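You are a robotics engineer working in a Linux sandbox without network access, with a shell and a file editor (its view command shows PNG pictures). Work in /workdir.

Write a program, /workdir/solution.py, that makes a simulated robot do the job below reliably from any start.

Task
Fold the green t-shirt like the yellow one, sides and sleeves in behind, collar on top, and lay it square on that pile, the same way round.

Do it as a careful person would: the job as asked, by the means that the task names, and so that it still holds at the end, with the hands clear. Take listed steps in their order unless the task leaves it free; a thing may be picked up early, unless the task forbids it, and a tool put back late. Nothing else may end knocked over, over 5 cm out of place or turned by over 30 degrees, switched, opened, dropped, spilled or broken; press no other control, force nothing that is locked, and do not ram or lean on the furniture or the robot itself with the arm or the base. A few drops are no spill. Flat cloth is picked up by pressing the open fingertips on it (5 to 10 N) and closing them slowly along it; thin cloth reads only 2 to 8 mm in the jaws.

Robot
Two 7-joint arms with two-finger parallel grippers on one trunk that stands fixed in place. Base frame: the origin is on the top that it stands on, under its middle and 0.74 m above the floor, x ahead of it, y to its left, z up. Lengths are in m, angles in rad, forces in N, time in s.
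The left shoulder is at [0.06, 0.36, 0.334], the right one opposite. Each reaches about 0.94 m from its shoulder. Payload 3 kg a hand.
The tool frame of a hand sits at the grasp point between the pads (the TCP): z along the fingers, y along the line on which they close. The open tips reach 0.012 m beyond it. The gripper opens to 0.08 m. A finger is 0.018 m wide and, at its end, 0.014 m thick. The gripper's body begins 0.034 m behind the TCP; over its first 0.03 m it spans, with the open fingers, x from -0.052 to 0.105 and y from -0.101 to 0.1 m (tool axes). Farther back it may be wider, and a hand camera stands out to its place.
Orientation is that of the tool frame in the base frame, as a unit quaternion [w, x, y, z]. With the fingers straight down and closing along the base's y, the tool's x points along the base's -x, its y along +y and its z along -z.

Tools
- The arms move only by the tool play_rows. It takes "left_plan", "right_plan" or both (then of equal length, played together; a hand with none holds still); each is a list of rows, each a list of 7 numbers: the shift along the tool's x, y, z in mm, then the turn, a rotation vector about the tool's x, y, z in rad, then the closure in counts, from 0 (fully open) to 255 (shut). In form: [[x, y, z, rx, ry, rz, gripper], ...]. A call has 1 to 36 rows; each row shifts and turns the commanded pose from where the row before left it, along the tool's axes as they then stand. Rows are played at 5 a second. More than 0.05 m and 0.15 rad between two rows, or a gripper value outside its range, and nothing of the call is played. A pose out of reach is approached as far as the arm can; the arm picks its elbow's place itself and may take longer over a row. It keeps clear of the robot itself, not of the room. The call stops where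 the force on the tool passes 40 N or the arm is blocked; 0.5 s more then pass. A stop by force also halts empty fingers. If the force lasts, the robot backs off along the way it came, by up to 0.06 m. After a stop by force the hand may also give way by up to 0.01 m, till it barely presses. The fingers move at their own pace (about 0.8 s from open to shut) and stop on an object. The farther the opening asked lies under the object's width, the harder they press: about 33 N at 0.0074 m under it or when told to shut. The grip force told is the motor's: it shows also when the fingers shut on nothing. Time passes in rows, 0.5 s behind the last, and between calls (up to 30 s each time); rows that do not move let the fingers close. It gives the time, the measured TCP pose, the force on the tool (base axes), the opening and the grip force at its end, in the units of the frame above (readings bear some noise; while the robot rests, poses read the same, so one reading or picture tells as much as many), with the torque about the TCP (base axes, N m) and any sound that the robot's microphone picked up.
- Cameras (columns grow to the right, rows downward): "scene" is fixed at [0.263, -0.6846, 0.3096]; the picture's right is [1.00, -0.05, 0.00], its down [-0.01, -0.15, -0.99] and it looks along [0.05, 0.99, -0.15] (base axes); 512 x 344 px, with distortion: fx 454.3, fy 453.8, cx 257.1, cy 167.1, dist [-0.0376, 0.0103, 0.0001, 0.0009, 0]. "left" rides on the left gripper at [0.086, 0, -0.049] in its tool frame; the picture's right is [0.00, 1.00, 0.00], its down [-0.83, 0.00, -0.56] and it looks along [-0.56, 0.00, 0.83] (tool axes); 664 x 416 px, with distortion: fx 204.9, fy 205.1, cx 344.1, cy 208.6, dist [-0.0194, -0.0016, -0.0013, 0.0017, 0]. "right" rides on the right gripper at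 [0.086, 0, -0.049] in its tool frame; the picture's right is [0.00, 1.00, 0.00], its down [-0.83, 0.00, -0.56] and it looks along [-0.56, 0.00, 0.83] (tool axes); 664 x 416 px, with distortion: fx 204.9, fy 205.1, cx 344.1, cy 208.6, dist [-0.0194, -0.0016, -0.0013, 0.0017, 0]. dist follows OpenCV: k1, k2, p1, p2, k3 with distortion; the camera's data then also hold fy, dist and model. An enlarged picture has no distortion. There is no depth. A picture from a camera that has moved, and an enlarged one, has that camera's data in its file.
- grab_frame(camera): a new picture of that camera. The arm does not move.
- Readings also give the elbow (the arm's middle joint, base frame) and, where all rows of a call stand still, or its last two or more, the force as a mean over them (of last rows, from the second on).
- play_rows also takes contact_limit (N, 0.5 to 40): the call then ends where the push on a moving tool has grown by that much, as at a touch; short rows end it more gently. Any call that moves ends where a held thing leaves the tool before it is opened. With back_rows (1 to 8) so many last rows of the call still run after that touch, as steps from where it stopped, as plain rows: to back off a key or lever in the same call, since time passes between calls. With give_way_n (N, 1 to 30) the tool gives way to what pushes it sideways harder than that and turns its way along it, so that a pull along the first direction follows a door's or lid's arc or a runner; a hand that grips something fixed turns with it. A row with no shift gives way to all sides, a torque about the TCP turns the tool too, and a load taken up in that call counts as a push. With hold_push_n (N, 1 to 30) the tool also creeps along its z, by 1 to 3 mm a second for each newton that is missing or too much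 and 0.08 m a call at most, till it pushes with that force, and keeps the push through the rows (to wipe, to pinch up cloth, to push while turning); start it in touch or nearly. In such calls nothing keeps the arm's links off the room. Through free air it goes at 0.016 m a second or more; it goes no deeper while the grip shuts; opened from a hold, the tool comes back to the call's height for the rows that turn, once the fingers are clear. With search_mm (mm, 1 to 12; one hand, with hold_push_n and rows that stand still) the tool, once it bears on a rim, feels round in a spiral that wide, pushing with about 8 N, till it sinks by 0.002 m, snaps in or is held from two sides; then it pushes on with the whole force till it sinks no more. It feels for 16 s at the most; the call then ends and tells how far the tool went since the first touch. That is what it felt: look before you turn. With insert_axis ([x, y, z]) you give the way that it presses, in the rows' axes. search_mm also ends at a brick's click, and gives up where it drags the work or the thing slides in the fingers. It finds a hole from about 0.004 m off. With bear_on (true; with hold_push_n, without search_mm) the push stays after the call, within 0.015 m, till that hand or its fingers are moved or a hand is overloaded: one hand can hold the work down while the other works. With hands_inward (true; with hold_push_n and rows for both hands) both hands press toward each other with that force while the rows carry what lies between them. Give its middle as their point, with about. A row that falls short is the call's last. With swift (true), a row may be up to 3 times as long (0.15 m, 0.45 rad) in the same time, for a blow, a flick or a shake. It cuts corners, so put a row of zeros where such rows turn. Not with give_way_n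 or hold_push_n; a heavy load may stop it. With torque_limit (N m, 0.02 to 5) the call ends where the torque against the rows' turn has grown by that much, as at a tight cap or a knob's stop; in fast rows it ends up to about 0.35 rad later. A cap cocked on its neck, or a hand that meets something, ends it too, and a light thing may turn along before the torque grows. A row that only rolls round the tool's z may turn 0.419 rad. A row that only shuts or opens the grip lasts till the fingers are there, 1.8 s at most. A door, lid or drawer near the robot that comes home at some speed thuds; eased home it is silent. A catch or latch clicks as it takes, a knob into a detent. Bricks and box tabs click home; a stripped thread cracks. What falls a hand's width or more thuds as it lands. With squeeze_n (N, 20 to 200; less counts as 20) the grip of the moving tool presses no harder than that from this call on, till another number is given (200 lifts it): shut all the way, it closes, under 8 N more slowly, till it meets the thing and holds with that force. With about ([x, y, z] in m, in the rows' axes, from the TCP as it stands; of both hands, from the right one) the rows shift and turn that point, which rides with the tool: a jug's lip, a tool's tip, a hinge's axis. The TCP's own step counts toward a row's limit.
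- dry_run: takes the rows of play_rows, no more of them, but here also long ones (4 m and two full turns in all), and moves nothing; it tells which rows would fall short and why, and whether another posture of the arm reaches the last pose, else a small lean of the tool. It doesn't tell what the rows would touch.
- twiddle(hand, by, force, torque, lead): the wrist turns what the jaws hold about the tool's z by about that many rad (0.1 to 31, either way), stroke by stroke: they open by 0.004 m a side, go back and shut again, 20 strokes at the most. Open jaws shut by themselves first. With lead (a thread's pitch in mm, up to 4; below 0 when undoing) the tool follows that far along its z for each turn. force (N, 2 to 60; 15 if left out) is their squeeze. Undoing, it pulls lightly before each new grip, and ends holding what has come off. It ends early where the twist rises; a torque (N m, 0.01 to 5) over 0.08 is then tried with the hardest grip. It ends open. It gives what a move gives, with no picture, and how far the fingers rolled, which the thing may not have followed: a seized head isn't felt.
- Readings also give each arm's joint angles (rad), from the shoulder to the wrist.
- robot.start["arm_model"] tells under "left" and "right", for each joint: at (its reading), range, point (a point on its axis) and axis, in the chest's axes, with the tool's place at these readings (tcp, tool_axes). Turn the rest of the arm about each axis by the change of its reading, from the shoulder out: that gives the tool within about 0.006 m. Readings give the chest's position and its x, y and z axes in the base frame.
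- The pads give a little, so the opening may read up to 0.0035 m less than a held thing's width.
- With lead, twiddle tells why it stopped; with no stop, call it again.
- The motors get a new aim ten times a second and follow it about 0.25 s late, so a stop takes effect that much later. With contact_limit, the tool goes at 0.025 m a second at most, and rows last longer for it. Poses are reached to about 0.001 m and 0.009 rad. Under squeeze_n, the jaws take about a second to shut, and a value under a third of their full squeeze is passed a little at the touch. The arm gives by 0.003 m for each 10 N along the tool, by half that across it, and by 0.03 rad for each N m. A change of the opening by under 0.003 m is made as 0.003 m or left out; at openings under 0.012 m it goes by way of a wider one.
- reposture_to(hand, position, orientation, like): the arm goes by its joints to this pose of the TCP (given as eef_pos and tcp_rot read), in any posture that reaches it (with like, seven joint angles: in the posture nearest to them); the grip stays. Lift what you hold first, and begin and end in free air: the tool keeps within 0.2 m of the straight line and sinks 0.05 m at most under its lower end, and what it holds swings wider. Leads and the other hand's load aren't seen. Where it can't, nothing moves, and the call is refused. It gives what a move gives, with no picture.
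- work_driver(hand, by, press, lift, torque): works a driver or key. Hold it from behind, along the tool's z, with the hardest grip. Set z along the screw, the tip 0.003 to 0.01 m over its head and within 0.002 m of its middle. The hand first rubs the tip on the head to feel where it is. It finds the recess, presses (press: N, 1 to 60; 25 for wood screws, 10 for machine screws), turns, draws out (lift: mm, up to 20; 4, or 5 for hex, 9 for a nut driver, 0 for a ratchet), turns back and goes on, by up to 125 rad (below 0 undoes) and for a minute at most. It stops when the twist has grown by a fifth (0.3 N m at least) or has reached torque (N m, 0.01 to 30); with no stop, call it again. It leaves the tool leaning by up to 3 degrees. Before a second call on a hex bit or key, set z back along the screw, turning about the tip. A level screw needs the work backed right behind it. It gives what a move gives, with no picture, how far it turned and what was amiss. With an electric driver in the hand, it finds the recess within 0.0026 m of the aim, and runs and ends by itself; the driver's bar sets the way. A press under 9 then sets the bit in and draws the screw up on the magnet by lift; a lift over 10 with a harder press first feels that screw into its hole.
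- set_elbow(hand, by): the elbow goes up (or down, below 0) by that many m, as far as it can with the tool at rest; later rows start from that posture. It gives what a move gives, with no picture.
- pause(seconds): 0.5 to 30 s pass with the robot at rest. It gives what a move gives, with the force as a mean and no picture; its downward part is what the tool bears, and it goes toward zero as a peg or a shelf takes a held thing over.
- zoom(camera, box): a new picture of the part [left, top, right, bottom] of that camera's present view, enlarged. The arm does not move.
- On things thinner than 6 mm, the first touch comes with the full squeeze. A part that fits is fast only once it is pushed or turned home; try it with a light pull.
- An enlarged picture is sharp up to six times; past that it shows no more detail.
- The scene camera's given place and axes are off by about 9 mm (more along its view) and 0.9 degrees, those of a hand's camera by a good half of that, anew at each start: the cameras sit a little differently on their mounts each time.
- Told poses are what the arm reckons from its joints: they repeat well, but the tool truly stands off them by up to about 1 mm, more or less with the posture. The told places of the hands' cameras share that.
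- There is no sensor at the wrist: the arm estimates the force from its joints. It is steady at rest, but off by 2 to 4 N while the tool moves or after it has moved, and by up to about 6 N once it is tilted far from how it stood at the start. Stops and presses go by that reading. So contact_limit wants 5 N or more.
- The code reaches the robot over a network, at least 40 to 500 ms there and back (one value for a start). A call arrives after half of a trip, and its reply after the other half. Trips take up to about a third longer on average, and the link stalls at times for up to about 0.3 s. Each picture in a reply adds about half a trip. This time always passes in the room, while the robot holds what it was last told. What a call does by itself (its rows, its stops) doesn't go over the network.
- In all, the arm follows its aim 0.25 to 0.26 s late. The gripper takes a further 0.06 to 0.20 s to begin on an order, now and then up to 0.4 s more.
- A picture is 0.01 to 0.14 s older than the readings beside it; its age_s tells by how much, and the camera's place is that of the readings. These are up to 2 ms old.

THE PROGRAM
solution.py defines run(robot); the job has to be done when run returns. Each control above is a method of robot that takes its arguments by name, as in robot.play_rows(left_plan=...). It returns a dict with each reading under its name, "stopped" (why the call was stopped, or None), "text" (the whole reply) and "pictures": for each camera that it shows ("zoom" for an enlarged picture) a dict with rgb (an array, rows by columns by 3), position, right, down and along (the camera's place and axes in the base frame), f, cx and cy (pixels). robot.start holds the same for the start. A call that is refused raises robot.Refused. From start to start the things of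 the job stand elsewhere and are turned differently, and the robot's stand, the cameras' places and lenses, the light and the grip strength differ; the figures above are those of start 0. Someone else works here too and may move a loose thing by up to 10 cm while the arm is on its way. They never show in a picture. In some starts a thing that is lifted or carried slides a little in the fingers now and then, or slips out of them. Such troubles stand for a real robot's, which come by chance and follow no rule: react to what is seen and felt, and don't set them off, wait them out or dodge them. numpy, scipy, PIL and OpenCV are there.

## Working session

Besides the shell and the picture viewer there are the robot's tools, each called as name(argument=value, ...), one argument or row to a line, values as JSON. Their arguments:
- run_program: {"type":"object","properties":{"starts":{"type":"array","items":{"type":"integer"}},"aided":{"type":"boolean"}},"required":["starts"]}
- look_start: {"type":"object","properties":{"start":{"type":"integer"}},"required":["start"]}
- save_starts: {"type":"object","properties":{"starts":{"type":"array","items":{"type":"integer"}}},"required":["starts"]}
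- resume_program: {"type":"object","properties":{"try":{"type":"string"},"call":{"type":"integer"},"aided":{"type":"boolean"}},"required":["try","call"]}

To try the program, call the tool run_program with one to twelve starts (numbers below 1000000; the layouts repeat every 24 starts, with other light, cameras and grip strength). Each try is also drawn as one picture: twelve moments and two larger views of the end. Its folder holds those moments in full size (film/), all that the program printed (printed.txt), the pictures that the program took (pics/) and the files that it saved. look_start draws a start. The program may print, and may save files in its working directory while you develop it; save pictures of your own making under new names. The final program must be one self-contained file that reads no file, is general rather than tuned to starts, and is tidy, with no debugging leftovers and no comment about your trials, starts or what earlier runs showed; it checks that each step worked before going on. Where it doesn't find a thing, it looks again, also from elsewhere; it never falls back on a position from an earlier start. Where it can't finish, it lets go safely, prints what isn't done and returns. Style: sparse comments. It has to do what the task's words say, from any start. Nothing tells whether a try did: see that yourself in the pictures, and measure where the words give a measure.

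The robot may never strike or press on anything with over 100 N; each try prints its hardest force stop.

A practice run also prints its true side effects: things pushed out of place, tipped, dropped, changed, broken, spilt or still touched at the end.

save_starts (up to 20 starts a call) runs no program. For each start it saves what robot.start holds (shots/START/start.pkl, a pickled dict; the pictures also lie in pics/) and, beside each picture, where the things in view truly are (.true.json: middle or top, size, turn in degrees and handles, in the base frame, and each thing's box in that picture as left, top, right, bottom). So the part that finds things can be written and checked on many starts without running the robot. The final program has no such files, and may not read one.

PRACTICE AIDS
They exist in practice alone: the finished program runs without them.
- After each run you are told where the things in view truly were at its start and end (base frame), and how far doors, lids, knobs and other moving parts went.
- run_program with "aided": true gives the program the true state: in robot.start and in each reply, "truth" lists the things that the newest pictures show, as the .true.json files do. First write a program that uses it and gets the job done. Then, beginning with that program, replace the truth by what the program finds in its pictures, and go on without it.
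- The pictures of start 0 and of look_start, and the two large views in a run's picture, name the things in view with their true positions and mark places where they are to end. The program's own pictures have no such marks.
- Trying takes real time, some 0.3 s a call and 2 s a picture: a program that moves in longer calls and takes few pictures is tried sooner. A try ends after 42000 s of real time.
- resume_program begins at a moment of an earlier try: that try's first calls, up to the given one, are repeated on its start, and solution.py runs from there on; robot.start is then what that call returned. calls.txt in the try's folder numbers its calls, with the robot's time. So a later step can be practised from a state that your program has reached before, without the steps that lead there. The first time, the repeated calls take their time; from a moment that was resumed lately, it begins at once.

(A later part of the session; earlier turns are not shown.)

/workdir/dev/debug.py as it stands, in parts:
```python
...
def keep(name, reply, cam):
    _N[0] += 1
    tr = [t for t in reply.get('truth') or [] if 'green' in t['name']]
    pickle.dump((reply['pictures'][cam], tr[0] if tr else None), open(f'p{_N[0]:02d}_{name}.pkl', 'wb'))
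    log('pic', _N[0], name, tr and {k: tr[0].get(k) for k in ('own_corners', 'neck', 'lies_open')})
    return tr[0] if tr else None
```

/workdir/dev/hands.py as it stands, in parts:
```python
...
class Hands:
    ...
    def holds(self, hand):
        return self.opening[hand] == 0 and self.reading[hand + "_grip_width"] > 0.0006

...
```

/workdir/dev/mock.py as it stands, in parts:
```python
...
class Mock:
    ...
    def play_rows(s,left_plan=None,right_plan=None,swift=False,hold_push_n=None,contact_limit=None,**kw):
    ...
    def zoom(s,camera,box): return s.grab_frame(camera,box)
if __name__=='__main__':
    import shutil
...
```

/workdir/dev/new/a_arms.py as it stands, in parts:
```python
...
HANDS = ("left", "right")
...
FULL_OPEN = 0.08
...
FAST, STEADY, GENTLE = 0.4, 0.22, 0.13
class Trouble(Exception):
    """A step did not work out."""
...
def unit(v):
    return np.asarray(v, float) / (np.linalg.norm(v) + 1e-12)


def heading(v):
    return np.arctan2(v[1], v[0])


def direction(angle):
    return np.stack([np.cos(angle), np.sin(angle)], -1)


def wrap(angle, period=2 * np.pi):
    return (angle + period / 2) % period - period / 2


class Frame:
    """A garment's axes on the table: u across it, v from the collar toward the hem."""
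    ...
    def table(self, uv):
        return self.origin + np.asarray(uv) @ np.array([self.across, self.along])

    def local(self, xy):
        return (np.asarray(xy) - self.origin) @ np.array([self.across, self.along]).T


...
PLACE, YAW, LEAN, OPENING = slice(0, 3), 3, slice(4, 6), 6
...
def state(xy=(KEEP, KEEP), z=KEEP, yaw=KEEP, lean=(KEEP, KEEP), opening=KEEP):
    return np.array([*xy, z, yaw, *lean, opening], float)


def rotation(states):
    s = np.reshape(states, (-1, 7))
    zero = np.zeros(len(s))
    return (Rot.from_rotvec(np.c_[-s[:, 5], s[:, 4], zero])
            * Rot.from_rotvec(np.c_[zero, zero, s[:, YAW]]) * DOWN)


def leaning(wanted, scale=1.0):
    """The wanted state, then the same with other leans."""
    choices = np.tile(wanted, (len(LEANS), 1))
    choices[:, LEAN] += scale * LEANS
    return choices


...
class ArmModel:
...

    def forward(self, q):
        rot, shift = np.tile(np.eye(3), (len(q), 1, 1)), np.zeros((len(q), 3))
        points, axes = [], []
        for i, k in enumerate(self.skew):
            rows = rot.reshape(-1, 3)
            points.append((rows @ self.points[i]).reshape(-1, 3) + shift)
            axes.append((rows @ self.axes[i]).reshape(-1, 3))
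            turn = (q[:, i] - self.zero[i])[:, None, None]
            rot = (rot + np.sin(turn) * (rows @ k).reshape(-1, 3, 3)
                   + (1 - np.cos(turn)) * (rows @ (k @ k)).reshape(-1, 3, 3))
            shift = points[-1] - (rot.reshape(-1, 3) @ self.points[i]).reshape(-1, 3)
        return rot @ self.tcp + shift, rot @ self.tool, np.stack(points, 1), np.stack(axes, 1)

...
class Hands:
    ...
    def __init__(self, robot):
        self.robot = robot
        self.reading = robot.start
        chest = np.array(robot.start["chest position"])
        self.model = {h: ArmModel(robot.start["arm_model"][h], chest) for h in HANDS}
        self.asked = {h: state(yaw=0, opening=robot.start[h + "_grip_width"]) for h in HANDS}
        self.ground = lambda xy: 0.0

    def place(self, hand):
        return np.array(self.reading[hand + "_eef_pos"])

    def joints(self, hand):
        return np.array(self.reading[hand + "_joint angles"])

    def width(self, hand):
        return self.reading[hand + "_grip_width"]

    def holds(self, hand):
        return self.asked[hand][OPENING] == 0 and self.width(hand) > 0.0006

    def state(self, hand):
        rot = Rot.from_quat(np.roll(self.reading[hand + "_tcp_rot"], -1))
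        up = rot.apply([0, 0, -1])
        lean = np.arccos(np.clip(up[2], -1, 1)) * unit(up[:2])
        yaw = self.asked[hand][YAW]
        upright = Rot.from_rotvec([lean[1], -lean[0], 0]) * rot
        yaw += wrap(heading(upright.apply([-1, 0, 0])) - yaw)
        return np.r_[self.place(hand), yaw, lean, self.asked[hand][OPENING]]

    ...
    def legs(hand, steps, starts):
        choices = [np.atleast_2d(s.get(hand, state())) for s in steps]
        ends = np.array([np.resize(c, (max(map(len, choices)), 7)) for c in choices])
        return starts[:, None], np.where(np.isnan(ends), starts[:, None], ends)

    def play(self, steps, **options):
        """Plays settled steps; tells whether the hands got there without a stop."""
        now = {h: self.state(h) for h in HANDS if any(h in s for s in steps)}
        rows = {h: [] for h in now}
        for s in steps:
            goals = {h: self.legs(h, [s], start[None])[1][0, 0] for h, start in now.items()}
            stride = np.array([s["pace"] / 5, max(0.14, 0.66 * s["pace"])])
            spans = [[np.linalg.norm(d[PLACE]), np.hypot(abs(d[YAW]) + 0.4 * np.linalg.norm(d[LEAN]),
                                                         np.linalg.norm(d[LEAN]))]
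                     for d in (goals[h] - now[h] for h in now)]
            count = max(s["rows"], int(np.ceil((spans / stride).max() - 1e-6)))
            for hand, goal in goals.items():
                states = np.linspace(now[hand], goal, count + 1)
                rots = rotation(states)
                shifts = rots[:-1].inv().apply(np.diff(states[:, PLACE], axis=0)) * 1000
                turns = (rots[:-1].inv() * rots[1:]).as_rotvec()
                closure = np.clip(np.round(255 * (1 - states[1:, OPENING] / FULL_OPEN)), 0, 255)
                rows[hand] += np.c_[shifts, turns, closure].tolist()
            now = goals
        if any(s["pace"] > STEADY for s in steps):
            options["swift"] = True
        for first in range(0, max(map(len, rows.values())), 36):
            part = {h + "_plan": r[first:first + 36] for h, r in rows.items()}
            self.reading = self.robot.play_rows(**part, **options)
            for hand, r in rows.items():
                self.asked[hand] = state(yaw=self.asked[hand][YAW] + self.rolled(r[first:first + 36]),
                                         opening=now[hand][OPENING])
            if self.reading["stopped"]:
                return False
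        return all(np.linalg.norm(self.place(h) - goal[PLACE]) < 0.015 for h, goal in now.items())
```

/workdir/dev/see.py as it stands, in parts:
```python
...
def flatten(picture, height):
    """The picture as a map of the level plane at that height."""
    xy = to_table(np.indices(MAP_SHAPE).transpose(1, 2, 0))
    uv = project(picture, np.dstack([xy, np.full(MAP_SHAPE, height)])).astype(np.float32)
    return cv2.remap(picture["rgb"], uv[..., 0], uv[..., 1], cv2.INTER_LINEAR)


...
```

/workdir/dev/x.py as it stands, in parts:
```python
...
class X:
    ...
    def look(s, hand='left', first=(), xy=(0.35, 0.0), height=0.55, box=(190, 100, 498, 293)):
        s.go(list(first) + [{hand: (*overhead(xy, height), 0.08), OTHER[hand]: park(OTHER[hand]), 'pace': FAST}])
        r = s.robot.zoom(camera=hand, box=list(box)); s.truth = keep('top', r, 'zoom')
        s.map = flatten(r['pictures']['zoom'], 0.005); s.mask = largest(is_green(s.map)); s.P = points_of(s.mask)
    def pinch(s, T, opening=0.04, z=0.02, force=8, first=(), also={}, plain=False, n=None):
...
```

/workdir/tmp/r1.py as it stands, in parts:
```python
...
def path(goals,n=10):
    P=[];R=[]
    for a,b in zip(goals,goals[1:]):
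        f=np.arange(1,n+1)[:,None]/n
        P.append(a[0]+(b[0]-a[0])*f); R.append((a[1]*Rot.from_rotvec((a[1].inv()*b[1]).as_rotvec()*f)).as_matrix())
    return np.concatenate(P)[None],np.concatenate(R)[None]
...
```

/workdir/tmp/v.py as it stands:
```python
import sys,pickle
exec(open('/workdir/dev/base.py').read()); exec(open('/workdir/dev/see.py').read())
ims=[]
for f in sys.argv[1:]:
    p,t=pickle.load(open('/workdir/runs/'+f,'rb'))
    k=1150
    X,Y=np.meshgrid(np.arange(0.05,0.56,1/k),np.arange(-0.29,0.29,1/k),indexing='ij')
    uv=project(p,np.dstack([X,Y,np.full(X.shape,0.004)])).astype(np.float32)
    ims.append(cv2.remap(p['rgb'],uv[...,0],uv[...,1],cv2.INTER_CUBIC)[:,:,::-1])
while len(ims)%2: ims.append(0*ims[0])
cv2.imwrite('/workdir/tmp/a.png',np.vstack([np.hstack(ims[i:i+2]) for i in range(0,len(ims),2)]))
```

```bash
cd /workdir/dev/new && python3 - <<'E'
s=open('a_arms.py').read()
s=s[:s.index('    def play(self, steps')]
s=s.replace('''        self.asked = {h: state(yaw=0, opening=robot.start[h + "_grip_width"]) for h in HANDS}
''','''        self.opening = {h: self.width(h) for h in HANDS}
''')
s=s.replace('''self.asked[hand][OPENING] == 0 and''','''self.opening[hand] == 0 and''')
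s=s.replace('''        yaw = self.asked[hand][YAW]
''','''        yaw = self.model[hand].rough_yaw(self.joints(hand))
''').replace('yaw, lean, self.asked[hand][OPENING]]','yaw, lean, self.opening[hand]]')
s=s.replace('''    def forward(self, q):
''','''    def rough_yaw(self, q):
        return heading(-self.tool[:, 0]) + (q - self.zero) @ self.axes[:, 2]

    def forward(self, q):
''')
s+='''    def play(self, steps, **options):
        """Plays settled steps; tells whether the hands got there without a stop."""
        now = {h: self.state(h) for h in HANDS if any(h in s for s in steps)}
        rows = {h: [] for h in now}
        for s in steps:
            goals = {h: self.legs(h, [s], start[None])[1][0, 0] for h, start in now.items()}
            count = s["rows"]
            for hand, goal in goals.items():
                pieces = rows_between(now[hand], goal, 8)
                count = max(count, 8 * np.linalg.norm(pieces[:, :3], axis=1).max() / (200 * s["pace"]),
                            8 * np.linalg.norm(pieces[:, 3:6], axis=1).max() / max(0.14, 0.65 * s["pace"]))
            for hand, goal in goals.items():
                rows[hand] += rows_between(now[hand], goal, int(np.ceil(count - 1e-6))).tolist()
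            now = goals
        if any(s["pace"] > STEADY for s in steps):
            options["swift"] = True
        for first in range(0, max(map(len, rows.values())), 36):
            part = {h + "_plan": r[first:first + 36] for h, r in rows.items()}
            self.reading = self.robot.play_rows(**part, **options)
            if self.reading["stopped"]:
                break
        self.opening.update({h: goal[OPENING] for h, goal in now.items()})
        return not self.reading["stopped"] and all(
            np.linalg.norm(self.place(h) - goal[PLACE]) < 0.02 for h, goal in now.items())
'''
s=s.replace('''def leaning(wanted''','''def rows_between(start, goal, count):
    states = np.linspace(start, goal, count + 1)
    rots = rotation(states)
    shifts = rots[:-1].inv().apply(np.diff(states[:, PLACE], axis=0)) * 1000
    turns = (rots[:-1].inv() * rots[1:]).as_rotvec()
    closure = np.clip(np.round(255 * (1 - states[1:, OPENING] / FULL_OPEN)), 0, 255)
    return np.c_[shifts, turns, closure]


def leaning(wanted''')
open('a_arms.py','w').write(s)
E
cat > b_see.py <<'E'


# ---------------------------------------------------------------- seeing

CELL = 0.002
MAP_ORIGIN = np.array([-0.04, -0.66])
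MAP_SHAPE = (360, 720)

# The right half of the flat shirt, in its own frame.
TOP_LINE = np.array([[0, 0.013], [0.03, 0.011], [0.05, 0], [0.06, 0.012], [0.131, 0.042]])
SIDE_LINE = np.array([[0.157, 0.2], [0.155, 0.407]])
HEM_LINE = np.array([[0.155, 0.407], [0, 0.407]])
SLEEVE_ROOM = np.array([[0.19, 0.045], [0.25, 0.11], [0.245, 0.19], [0.2, 0.25], [0.157, 0.25]])
LENGTH = HEM_LINE[0, 1]
PRINT_BASE, PRINT_SIZE, PRINT_BAND = 0.2, np.array([0.0535, 0.074]), (0.42, 0.8)
PRINT_AREA = np.pi / 2 * PRINT_SIZE.prod() * (PRINT_BAND[1] ** 2 - PRINT_BAND[0] ** 2)


def to_table(cells):
    return MAP_ORIGIN + np.asarray(cells) * CELL


def cell_index(xy, origin=MAP_ORIGIN, shape=MAP_SHAPE):
    cells = np.round((np.asarray(xy) - origin) / CELL).astype(int)
    return np.clip(cells[..., 0], 0, shape[0] - 1), np.clip(cells[..., 1], 0, shape[1] - 1)


MAP_POINTS = to_table(np.indices(MAP_SHAPE).transpose(1, 2, 0))


def project(picture, points):
    d = points - picture["position"]
    depth = np.maximum(d @ picture["along"], 1e-3)
    x, y = d @ picture["right"] / depth, d @ picture["down"] / depth
    if "dist" in picture:
        k1, k2, p1, p2, k3 = picture["dist"]
        r2 = np.minimum(x * x + y * y, 6.0)
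        k = 1 + r2 * (k1 + r2 * (k2 + r2 * k3))
        x, y = (x * k + 2 * p1 * x * y + p2 * (r2 + 2 * x * x),
                y * k + p1 * (r2 + 2 * y * y) + 2 * p2 * x * y)
    return np.stack([picture["f"] * x + picture["cx"],
                     picture.get("fy", picture["f"]) * y + picture["cy"]], -1)


def plan_view(picture, height):
    """The picture as a map of the level plane at that height."""
    uv = project(picture, np.dstack([MAP_POINTS, np.full(MAP_SHAPE, height)])).astype(np.float32)
    return cv2.remap(picture["rgb"], uv[..., 0], uv[..., 1], cv2.INTER_LINEAR)


def colours(rgb):
    """Masks of what is green, what is red or yellow, and what is yellow."""
    r, g, b = cv2.GaussianBlur(rgb.astype(np.float32), (0, 0), 0.7).transpose(2, 0, 1)
    warm = (r > 1.45 * b + 8) & (r > g)
    return (g > 1.15 * r + 2) & (g > b + 2), warm, warm & (g > 1.3 * b) & (g > 0.55 * r)


def largest(mask):
    labels, count = ndimage.label(ndimage.binary_closing(mask))
    if not count:
        return mask
    return ndimage.binary_fill_holes(labels == 1 + np.argmax(np.bincount(labels.ravel())[1:]))


def distance_to(mask):
    return CELL * cv2.distanceTransform((~mask).astype(np.uint8), cv2.DIST_L2, 5)


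def some(points, count):
    return points[np.linspace(0, len(points) - 1, min(count, len(points))).astype(int)]


class Shape:
    """A patch on the map, with its outline and that outline's outward normals."""

    def __init__(self, mask):
        self.mask = mask
        self.points = MAP_POINTS[mask]
        self.area = len(self.points) * CELL ** 2
        self.centre = self.points.mean(0)
        self.depth = distance_to(~mask)
        contours = cv2.findContours(mask.astype(np.uint8), cv2.RETR_EXTERNAL, cv2.CHAIN_APPROX_NONE)[0]
        cells = max(contours, key=len)[:, 0, ::-1]
        slope = np.gradient(ndimage.gaussian_filter(mask.astype(np.float32), 2.5))
        self.normals = heading([-s[tuple(cells.T)] for s in slope])
        self.outline = to_table(cells) + 0.5 * CELL * direction(self.normals)

    def farthest(self, xy):
        return self.outline[np.argmax(np.linalg.norm(self.outline - xy, axis=1))]

    def extreme(self, way):
        return self.outline[np.argmax(self.outline @ way)]

    def inward(self, tip):
        return unit(self.points[np.linalg.norm(self.points - tip, axis=1) < 0.06].mean(0) - tip)

    def inside(self, xy, depth, front):
        """The point nearest to xy that lies that deep in the patch and on the table."""
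        room = MAP_POINTS[(self.depth >= min(depth, self.depth.max())) & (MAP_POINTS[..., 0] < front)]
        if not len(room):
            raise Trouble("the cloth is not on the table")
        return room[np.argmin(np.linalg.norm(room - xy, axis=1))]

    def notch(self, tip):
        """How deeply the outline is notched near a tip, as it is at a sleeve but not at the hem."""
        near = self.outline[np.linalg.norm(self.outline - tip, axis=1) < 0.19].astype(np.float32)
        hull = cv2.convexHull(near)
        close = near[np.linalg.norm(near - tip, axis=1) < 0.12]
        return max(cv2.pointPolygonTest(hull, tuple(map(float, p)), True) for p in close)

    def box(self):
        """The middle, the side direction nearest to x, and the size along and across that."""
        corners = cv2.boxPoints(cv2.minAreaRect(self.outline.astype(np.float32)))
        angle = wrap(heading(corners[1] - corners[0]), np.pi / 2)
        for _ in range(3):
            off = wrap(self.normals - angle, np.pi / 2)
            angle += np.mean(off[np.abs(off) < 0.15]) if np.any(np.abs(off) < 0.15) else 0
        frame = Frame([0, 0], angle)
        low, high = np.percentile(frame.local(self.outline), [3, 97], axis=0)
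        return frame.table((low + high) / 2), angle, (high - low)[::-1]


class Shirt(Shape):
    """The green shirt in one picture; its print shows only on the front."""

    def __init__(self, rgb, pile=None):
        green, warm, _ = colours(rgb)
        body = largest(green)
        if body.sum() * CELL ** 2 < 0.008:
            raise Trouble("the green shirt is not in view")
        warm &= body if pile is None else body | (pile.distance(MAP_POINTS) > 0.03) & (distance_to(body) < 0.02)
        super().__init__(largest(body | warm))
        self.print = MAP_POINTS[warm & self.mask]
        self.print_share = len(self.print) * CELL ** 2 / PRINT_AREA


class Pile:
    """The folded shirts: their frame starts in the middle of the collar's edge."""

    def __init__(self, rgb, height):
        mask = largest(colours(rgb)[2])
        if mask.sum() * CELL ** 2 < 0.02:
            raise Trouble("the yellow shirt is not in view")
        shape = Shape(mask)
        self.height = height
        self.centre, angle, size = shape.box()
        if size[1] > size[0]:
            angle, size = angle + np.pi / 2, size[::-1]
        self.length, self.width = size
        # The shoulders slope, so the collar's end fills less of the rectangle.
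        v = Frame(self.centre, angle).local(shape.points)[:, 1]
        if np.sum(v < 0.015 - self.length / 2) > np.sum(v > self.length / 2 - 0.015):
            angle = wrap(angle + np.pi)
        self.frame = Frame(self.centre - direction(angle) * self.length / 2, angle)

    def distance(self, xy):
        beyond = np.abs(self.frame.local(xy) - [0, self.length / 2]) - [self.width / 2, self.length / 2]
        return np.maximum(beyond[..., 0], beyond[..., 1])

    def ground(self, xy):
        return self.height * (self.distance(xy) < 0.025)


def mirrored(half):
    return np.r_[half, half[::-1] * [-1, 1]]


def edge_samples(line):
    """Points along both halves of an edge, with their outward normals."""
    rows = []
    for a, b in zip(line, line[1:]):
        count = int(np.ceil(np.linalg.norm(b - a) / 0.016))
        for point in a + (b - a) * (np.arange(count)[:, None] + 0.5) / count:
            normal = np.arctan2(b[1] - a[1], a[0] - b[0])
            rows += [[*point, normal], [-point[0], point[1], -normal]]
    return np.array(rows)


class Pattern:
    """The flat shirt's edges, and maps of the distance to its area and to its print."""

    ORIGIN, SHAPE = np.array([-0.36, -0.12]), (360, 330)

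    def __init__(self):
        parts = {"top": TOP_LINE, "sides": SIDE_LINE, "hem": HEM_LINE}
        samples = {name: edge_samples(line) for name, line in parts.items()}
        self.edges = np.concatenate(list(samples.values()))
        self.part = np.concatenate([[name] * len(s) for name, s in samples.items()])
        uv = self.ORIGIN + np.indices(self.SHAPE).transpose(1, 2, 0) * CELL
        self.outside = distance_to(self.filled(np.r_[TOP_LINE, SLEEVE_ROOM, HEM_LINE]))
        radius = np.linalg.norm((uv - [0, PRINT_BASE]) / PRINT_SIZE, axis=-1)
        self.off_print = distance_to(
            (radius > PRINT_BAND[0]) & (radius < PRINT_BAND[1]) & (uv[..., 1] < PRINT_BASE))

    def filled(self, half):
        corners = np.round((mirrored(half) - self.ORIGIN) / CELL)[:, ::-1].astype(np.int32)
        return cv2.fillPoly(np.zeros(self.SHAPE, np.uint8), [corners], 1) > 0

    def read(self, field, uv):
        return field[cell_index(uv, self.ORIGIN, self.SHAPE)]


PATTERN = Pattern()


class Fit:
    """Where the flat shirt's pattern agrees best with the outline and the print."""

    BINS = 16

    def __init__(self, shirt):
        self.shirt = shirt
        self.near_edge = np.empty((self.BINS, *MAP_SHAPE), np.float32)
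        for k in range(self.BINS):
            alike = np.abs(wrap(shirt.normals - 2 * np.pi * k / self.BINS)) < 0.5
            mask = np.zeros(MAP_SHAPE, bool)
            mask[cell_index(shirt.outline[alike])] = True
            self.near_edge[k] = np.minimum(distance_to(mask), 1)
        # A pose: where the patch's centre lies in the shirt's frame, and that frame's angle.
        poses = self.grid([0, 0.2, 0], [0.09, 0.108, np.pi], [11, 13, 61])
        scores = self.score(poses, 0.018)
        rivals = []
        for _ in range(6):
            pose = poses[np.argmax(scores)]
            scores[np.all(np.abs(wrap(poses - pose)) < [0.04, 0.04, 0.3], 1)] = -np.inf
            for span, reach in ((0.018, 0.012), (0.006, 0.009)):
                close = self.grid(pose, [span, span, 5 * span], [7, 7, 7])
                fine = self.score(close, reach)
                pose = close[np.argmax(fine)]
            rivals.append((fine.max(), pose))
        self.quality, pose = max(rivals, key=lambda r: r[0])
        turned = Frame(shirt.centre, pose[2])
        self.frame = Frame(turned.table(-pose[:2]), pose[2])
        support = self.support(pose[None], 0.014)[0]
        self.top, self.sides, self.hem = (support[PATTERN.part == p].mean() for p in ("top", "sides", "hem"))

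    @staticmethod
    def grid(middle, spans, counts):
        axes = [np.linspace(m - s, m + s, n) for m, s, n in zip(middle, spans, counts)]
        return np.stack(np.meshgrid(*axes), -1).reshape(-1, 3)

    def support(self, poses, reach):
        across, along = direction(poses[:, 2:] + np.pi / 2), direction(poses[:, 2:])
        uv = PATTERN.edges[:, :2] - poses[:, None, :2]
        xy = self.shirt.centre + uv[..., :1] * across + uv[..., 1:] * along
        bins = np.round((poses[:, 2:] + PATTERN.edges[:, 2]) * self.BINS / (2 * np.pi)).astype(int)
        return np.exp(-np.square(self.near_edge[(bins % self.BINS, *cell_index(xy))] / reach))

    def stray(self, poses, points, field, reach):
        axes = np.stack([direction(poses[:, 2] + np.pi / 2), direction(poses[:, 2])], -1)
        uv = poses[:, None, :2] + (points - self.shirt.centre) @ axes
        return np.minimum(PATTERN.read(field, uv) / reach, 1).mean(1)

    def score(self, poses, reach):
        score = (self.support(poses, reach).mean(1)
                 - 1.5 * self.stray(poses, some(self.shirt.outline, 70), PATTERN.outside, 0.02 + reach))
        if self.shirt.print_share > 0.2:
            score += min(self.shirt.print_share, 1) * (
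                0.4 - 1.2 * self.stray(poses, some(self.shirt.print, 30), PATTERN.off_print, 0.01 + reach))
        return score

    def span(self, v):
        """The least and greatest u that the cloth covers about v."""
        uv = self.frame.local(self.shirt.points)
        u = uv[np.abs(uv[:, 1] - v) < 0.008, 0]
        return np.percentile(u, [0.5, 99.5]) + [-0.001, 0.001] if len(u) else np.zeros(2)

    def ends(self, u):
        """The least and greatest v that the cloth covers about u."""
        uv = self.frame.local(self.shirt.points)
        v = uv[np.abs(uv[:, 0] - u) < 0.008, 1]
        return np.percentile(v, [0.3, 99.7]) if len(v) else np.zeros(2)
E
cat > /workdir/dev/fits.py <<'E'
import sys,glob,pickle,time
for f in ('a_arms','b_see'): exec(open(f'/workdir/dev/new/{f}.py').read())
def draw(rgb,sh,F,label,t=None,k=0.9):
    im=rgb[:,:,::-1].copy(); px=lambda xy:np.round((np.asarray(xy)-MAP_ORIGIN)/CELL)[...,::-1].astype(np.int32)
    if F:
        cv2.polylines(im,[px(F.frame.table(mirrored(np.r_[TOP_LINE,SIDE_LINE,HEM_LINE])))],True,(255,255,255),1)
    if sh:
        for p in px(sh.print)[::6]: im[p[1],p[0]]=(255,0,0)
    if t:
        for c,col in zip(t['own_corners']+[t['neck']],[(0,0,255),(0,140,255),(255,255,0),(255,100,0),(255,255,255)]): cv2.circle(im,tuple(px(c[:2])),3,col,-1)
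    im=cv2.resize(im[40:320,170:490],None,fx=k,fy=k,interpolation=cv2.INTER_AREA)
    for i,l in enumerate(label): cv2.putText(im,l,(3,13+14*i),0,0.42,(255,255,255),1)
    return im
def sheet(ims,c,name='/workdir/tmp/a.png'):
    while len(ims)%c: ims.append(0*ims[0])
    cv2.imwrite(name,np.vstack([np.hstack(ims[i:i+c]) for i in range(0,len(ims),c)]))
if __name__=='__main__':
    ims=[]
    for f in sum([sorted(glob.glob('/workdir/runs/'+a)) for a in sys.argv[1:]],[]):
        p,t=pickle.load(open(f,'rb')); rgb=plan_view(p,0.005)
        try: sh=Shirt(rgb)
        except Trouble: continue
        if sh.area<0.045: continue
        t0=time.time(); F=Fit(sh)
        ims.append(draw(rgb,sh,F,[f.split('runs/')[1][:-8].replace('start','')+' A%.3f p%.2f'%(sh.area,sh.print_share),'q%.2f t%.2f s%.2f h%.2f'%(F.quality,F.top,F.sides,F.hem)],t))
    print(time.time()-t0); sheet(ims,5)
E
cd /workdir; python3 dev/fits.py '007_*/p0[578]_top.pkl' '007_*/p1*_top.pkl' '00[89]*/p*_top.pkl' '01[0125]*/p*_top.pkl'
```

```text
0.16366076469421387
```

View /workdir/tmp/a.png

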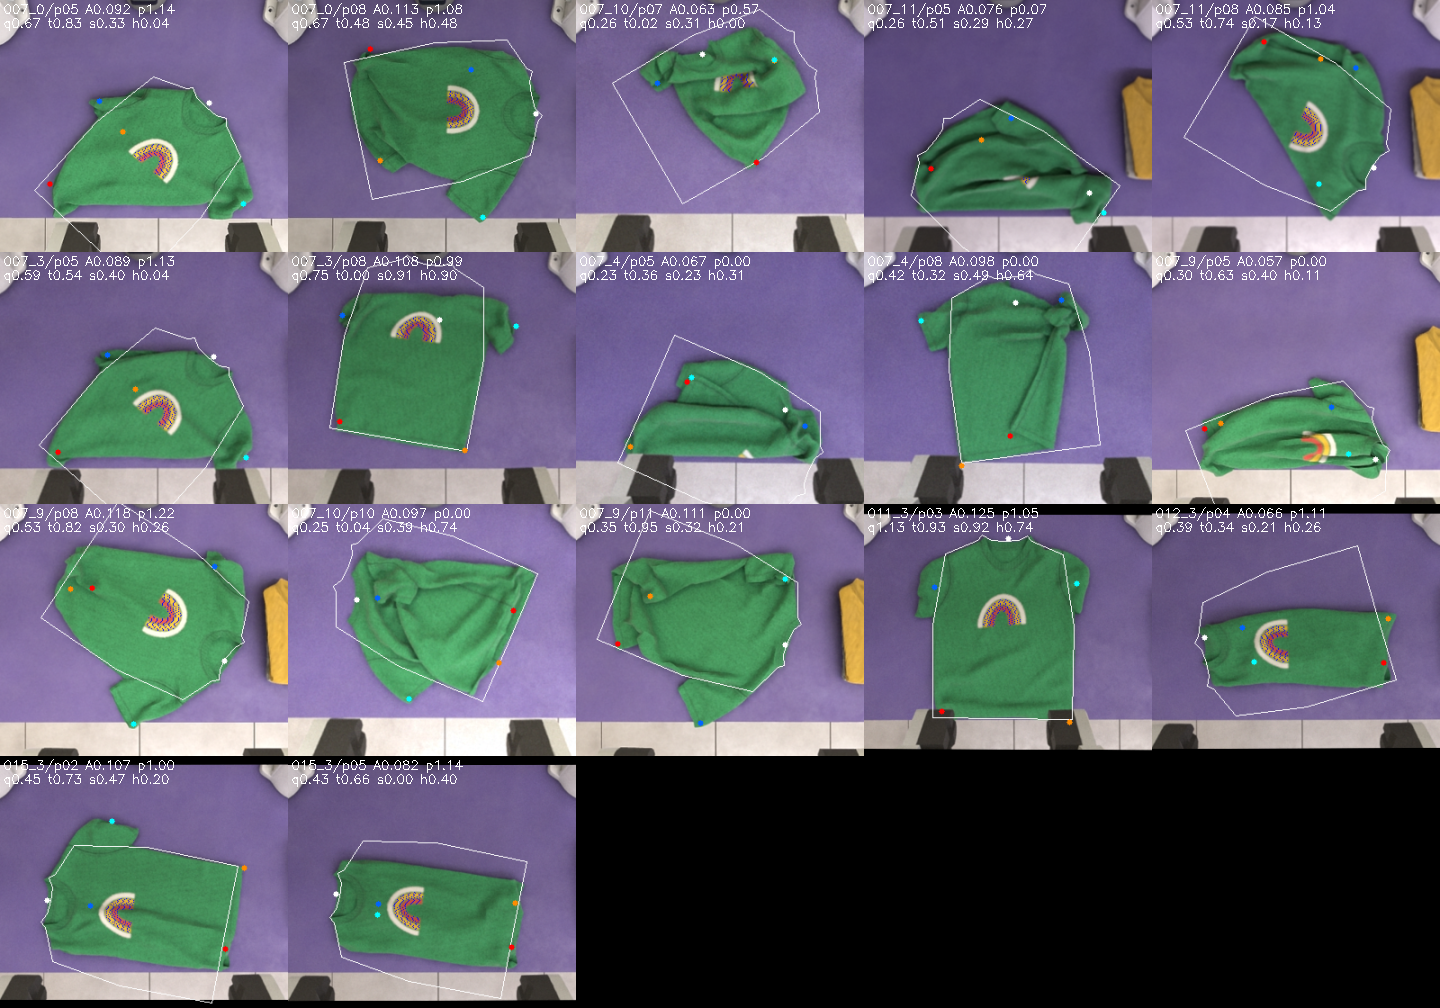

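```bash
cd /workdir; python3 tmp/v.py 015_start3/p02_top.pkl 015_start3/p05_top.pkl 012_start3/p04_top.pkl 011_start3/p03_top.pkl; cp tmp/a.png tmp/b1.png
cat > tmp/pile.py <<'E'
import sys,json; sys.path.insert(0,'/workdir/dev')
from fits import *
ims=[]
for s in range(24):
    d=pickle.load(open(f'/workdir/shots/{s}/start.pkl','rb')); rgb=plan_view(d['pictures']['left'],0.042)
    try:
        P=Pile(rgb,0.042); l='%d c%.3f,%.3f a%.2f %.3fx%.3f'%(s,*P.centre,P.frame.angle,P.length,P.width)
    except Trouble: l='%d none'%s
    print(l)
    im=rgb[:,:,::-1].copy(); m=largest(colours(rgb)[2]); im[m^ndimage.binary_erosion(m)]=(255,0,0)
    im=im[90:270,440:660].copy(); cv2.putText(im,str(s),(3,13),0,0.45,(255,255,255),1); ims.append(im)
sheet(ims,6)
E
python3 tmp/pile.py
```

```text
0 none
1 none
2 none
3 c0.362,0.427 a1.60 0.171x0.142
4 none
5 none
6 none
7 c0.337,0.536 a1.60 0.178x0.172
8 none
9 none
10 none
11 none
12 none
13 none
14 none
15 none
16 none
17 none
18 none
19 none
20 none
21 none
22 none
23 none
```

View /workdir/tmp/b1.png

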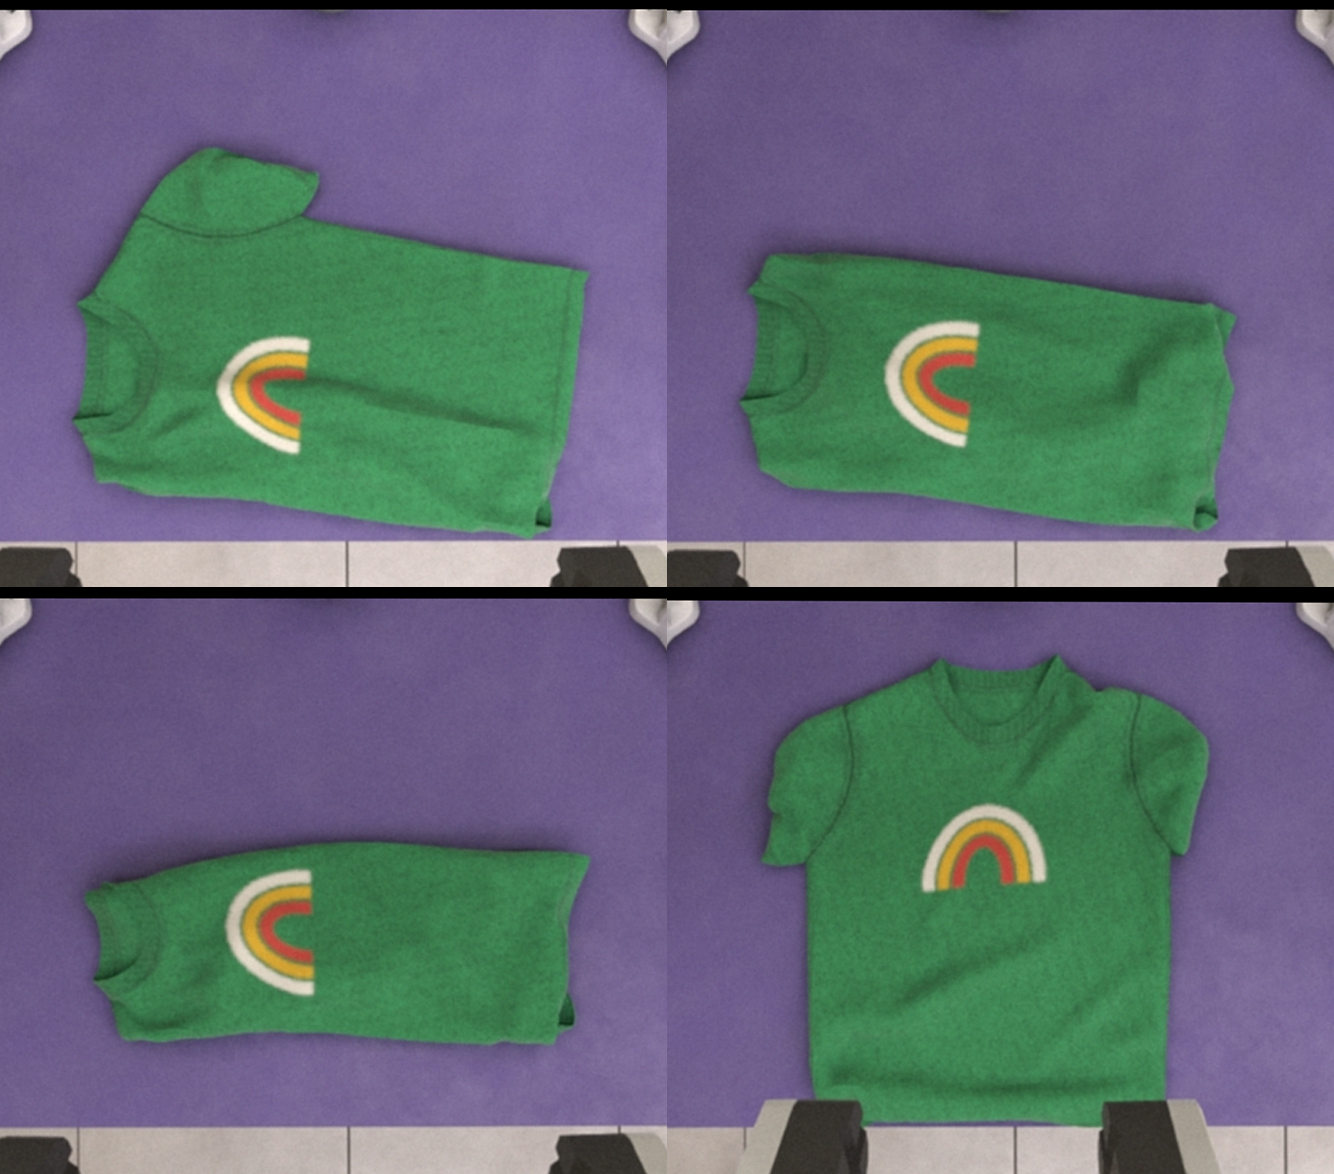

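View /workdir/tmp/a.png

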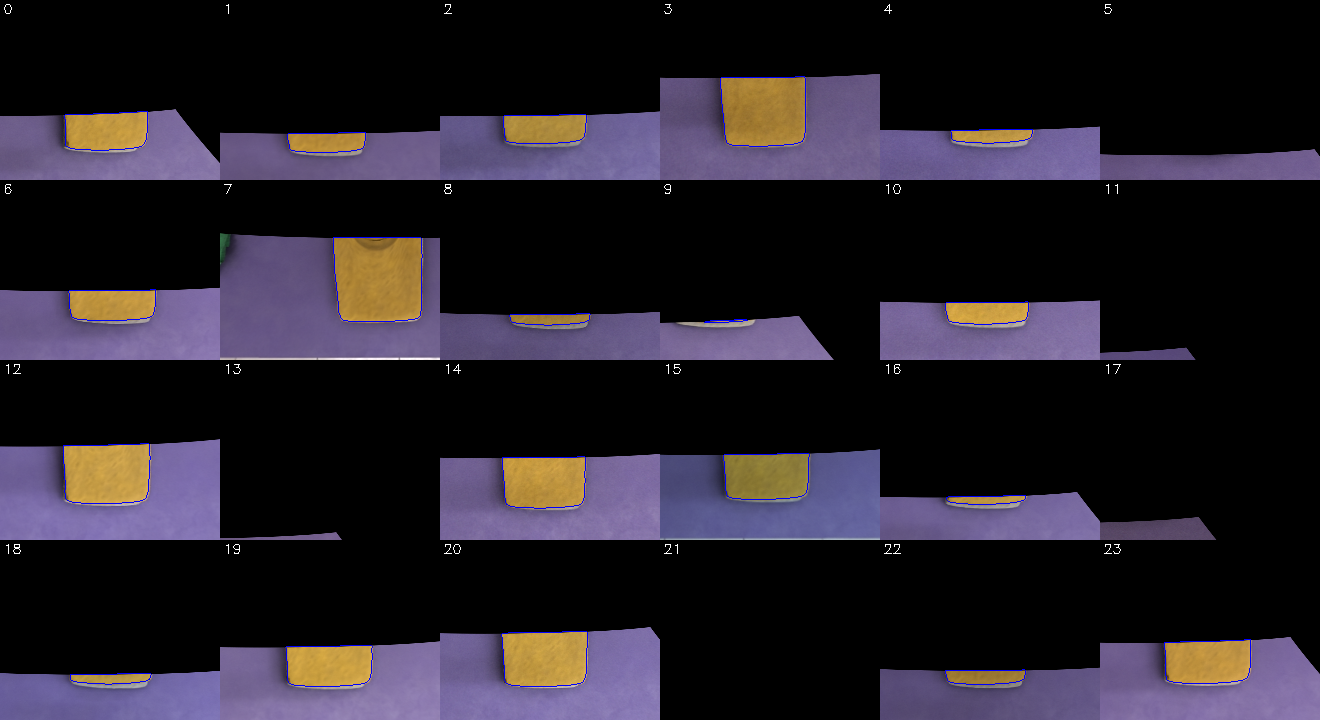

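```bash
cd /workdir; cat > tmp/col.py <<'E'
import sys,json; sys.path.insert(0,'/workdir/dev')
from fits import *
np.set_printoptions(precision=2,suppress=True,linewidth=200)
R={'green':[],'yellow':[],'table':[]}
for s in range(24):
    d=pickle.load(open(f'/workdir/shots/{s}/start.pkl','rb')); out=[]
    for c in ('scene','left','right'):
        r,g,b=cv2.GaussianBlur(d['pictures'][c]['rgb'].astype(np.float32),(0,0),1).transpose(2,0,1)+0.1
        for n,m in (('green',(g>1.25*r)&(g>b)&(g>25)),('yellow',(np.minimum(r,g)>1.5*b)&(r>0.75*g)&(r>40)),('table',(b>1.15*g)&(g>25))):
            m=ndimage.binary_erosion(m,iterations=2)
            if m.sum()>150: R[n].append([s,c=='scene',np.median((r/g)[m]),np.median((b/g)[m]),np.median(g[m])])
for n,v in R.items():
    v=np.array(v); print(n,len(v),'r/g',np.percentile(v[:,2],[0,10,50,90,100]),'b/g',np.percentile(v[:,3],[0,10,50,90,100]),'g',np.percentile(v[:,4],[0,50,100]))
ims=[cv2.resize(pickle.load(open(f'/workdir/shots/{s}/start.pkl','rb'))['pictures']['scene']['rgb'][:,:,::-1],None,fx=0.62,fy=0.62,interpolation=cv2.INTER_AREA) for s in (0,5,7,9,11,13,15,17,21,23)]
sheet(ims,5)
for s in (0,5,7,9,15):
    p=pickle.load(open(f'/workdir/shots/{s}/start.pkl','rb'))['pictures']['scene']; print(np.array(p['position']),np.array(p['along']),p['f'])
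E
python3 tmp/col.py
```

```text
green 39 r/g [0.42 0.47 0.51 0.53 0.57] b/g [0.62 0.63 0.67 0.71 0.72] g [ 78.97 110.03 149.51]
yellow 43 r/g [1.14 1.2  1.26 1.3  1.31] b/g [0.41 0.42 0.51 0.58 0.6 ] g [119.25 148.19 181.53]
table 72 r/g [1.01 1.11 1.17 1.2  1.24] b/g [1.39 1.46 1.53 1.61 1.69] g [ 60.29  83.32 110.61]
[ 0.26 -0.68  0.31] [ 0.05  0.99 -0.15] 454.3
[ 0.82 -0.56  0.46] [-0.55  0.78 -0.29] 454.3
[1.08 0.42 0.49] [-0.92 -0.23 -0.31] 454.3
[1.09 0.02 0.39] [-0.96 -0.21 -0.21] 454.3
[ 0.66 -0.56  0.43] [-0.49  0.82 -0.28] 454.3
```

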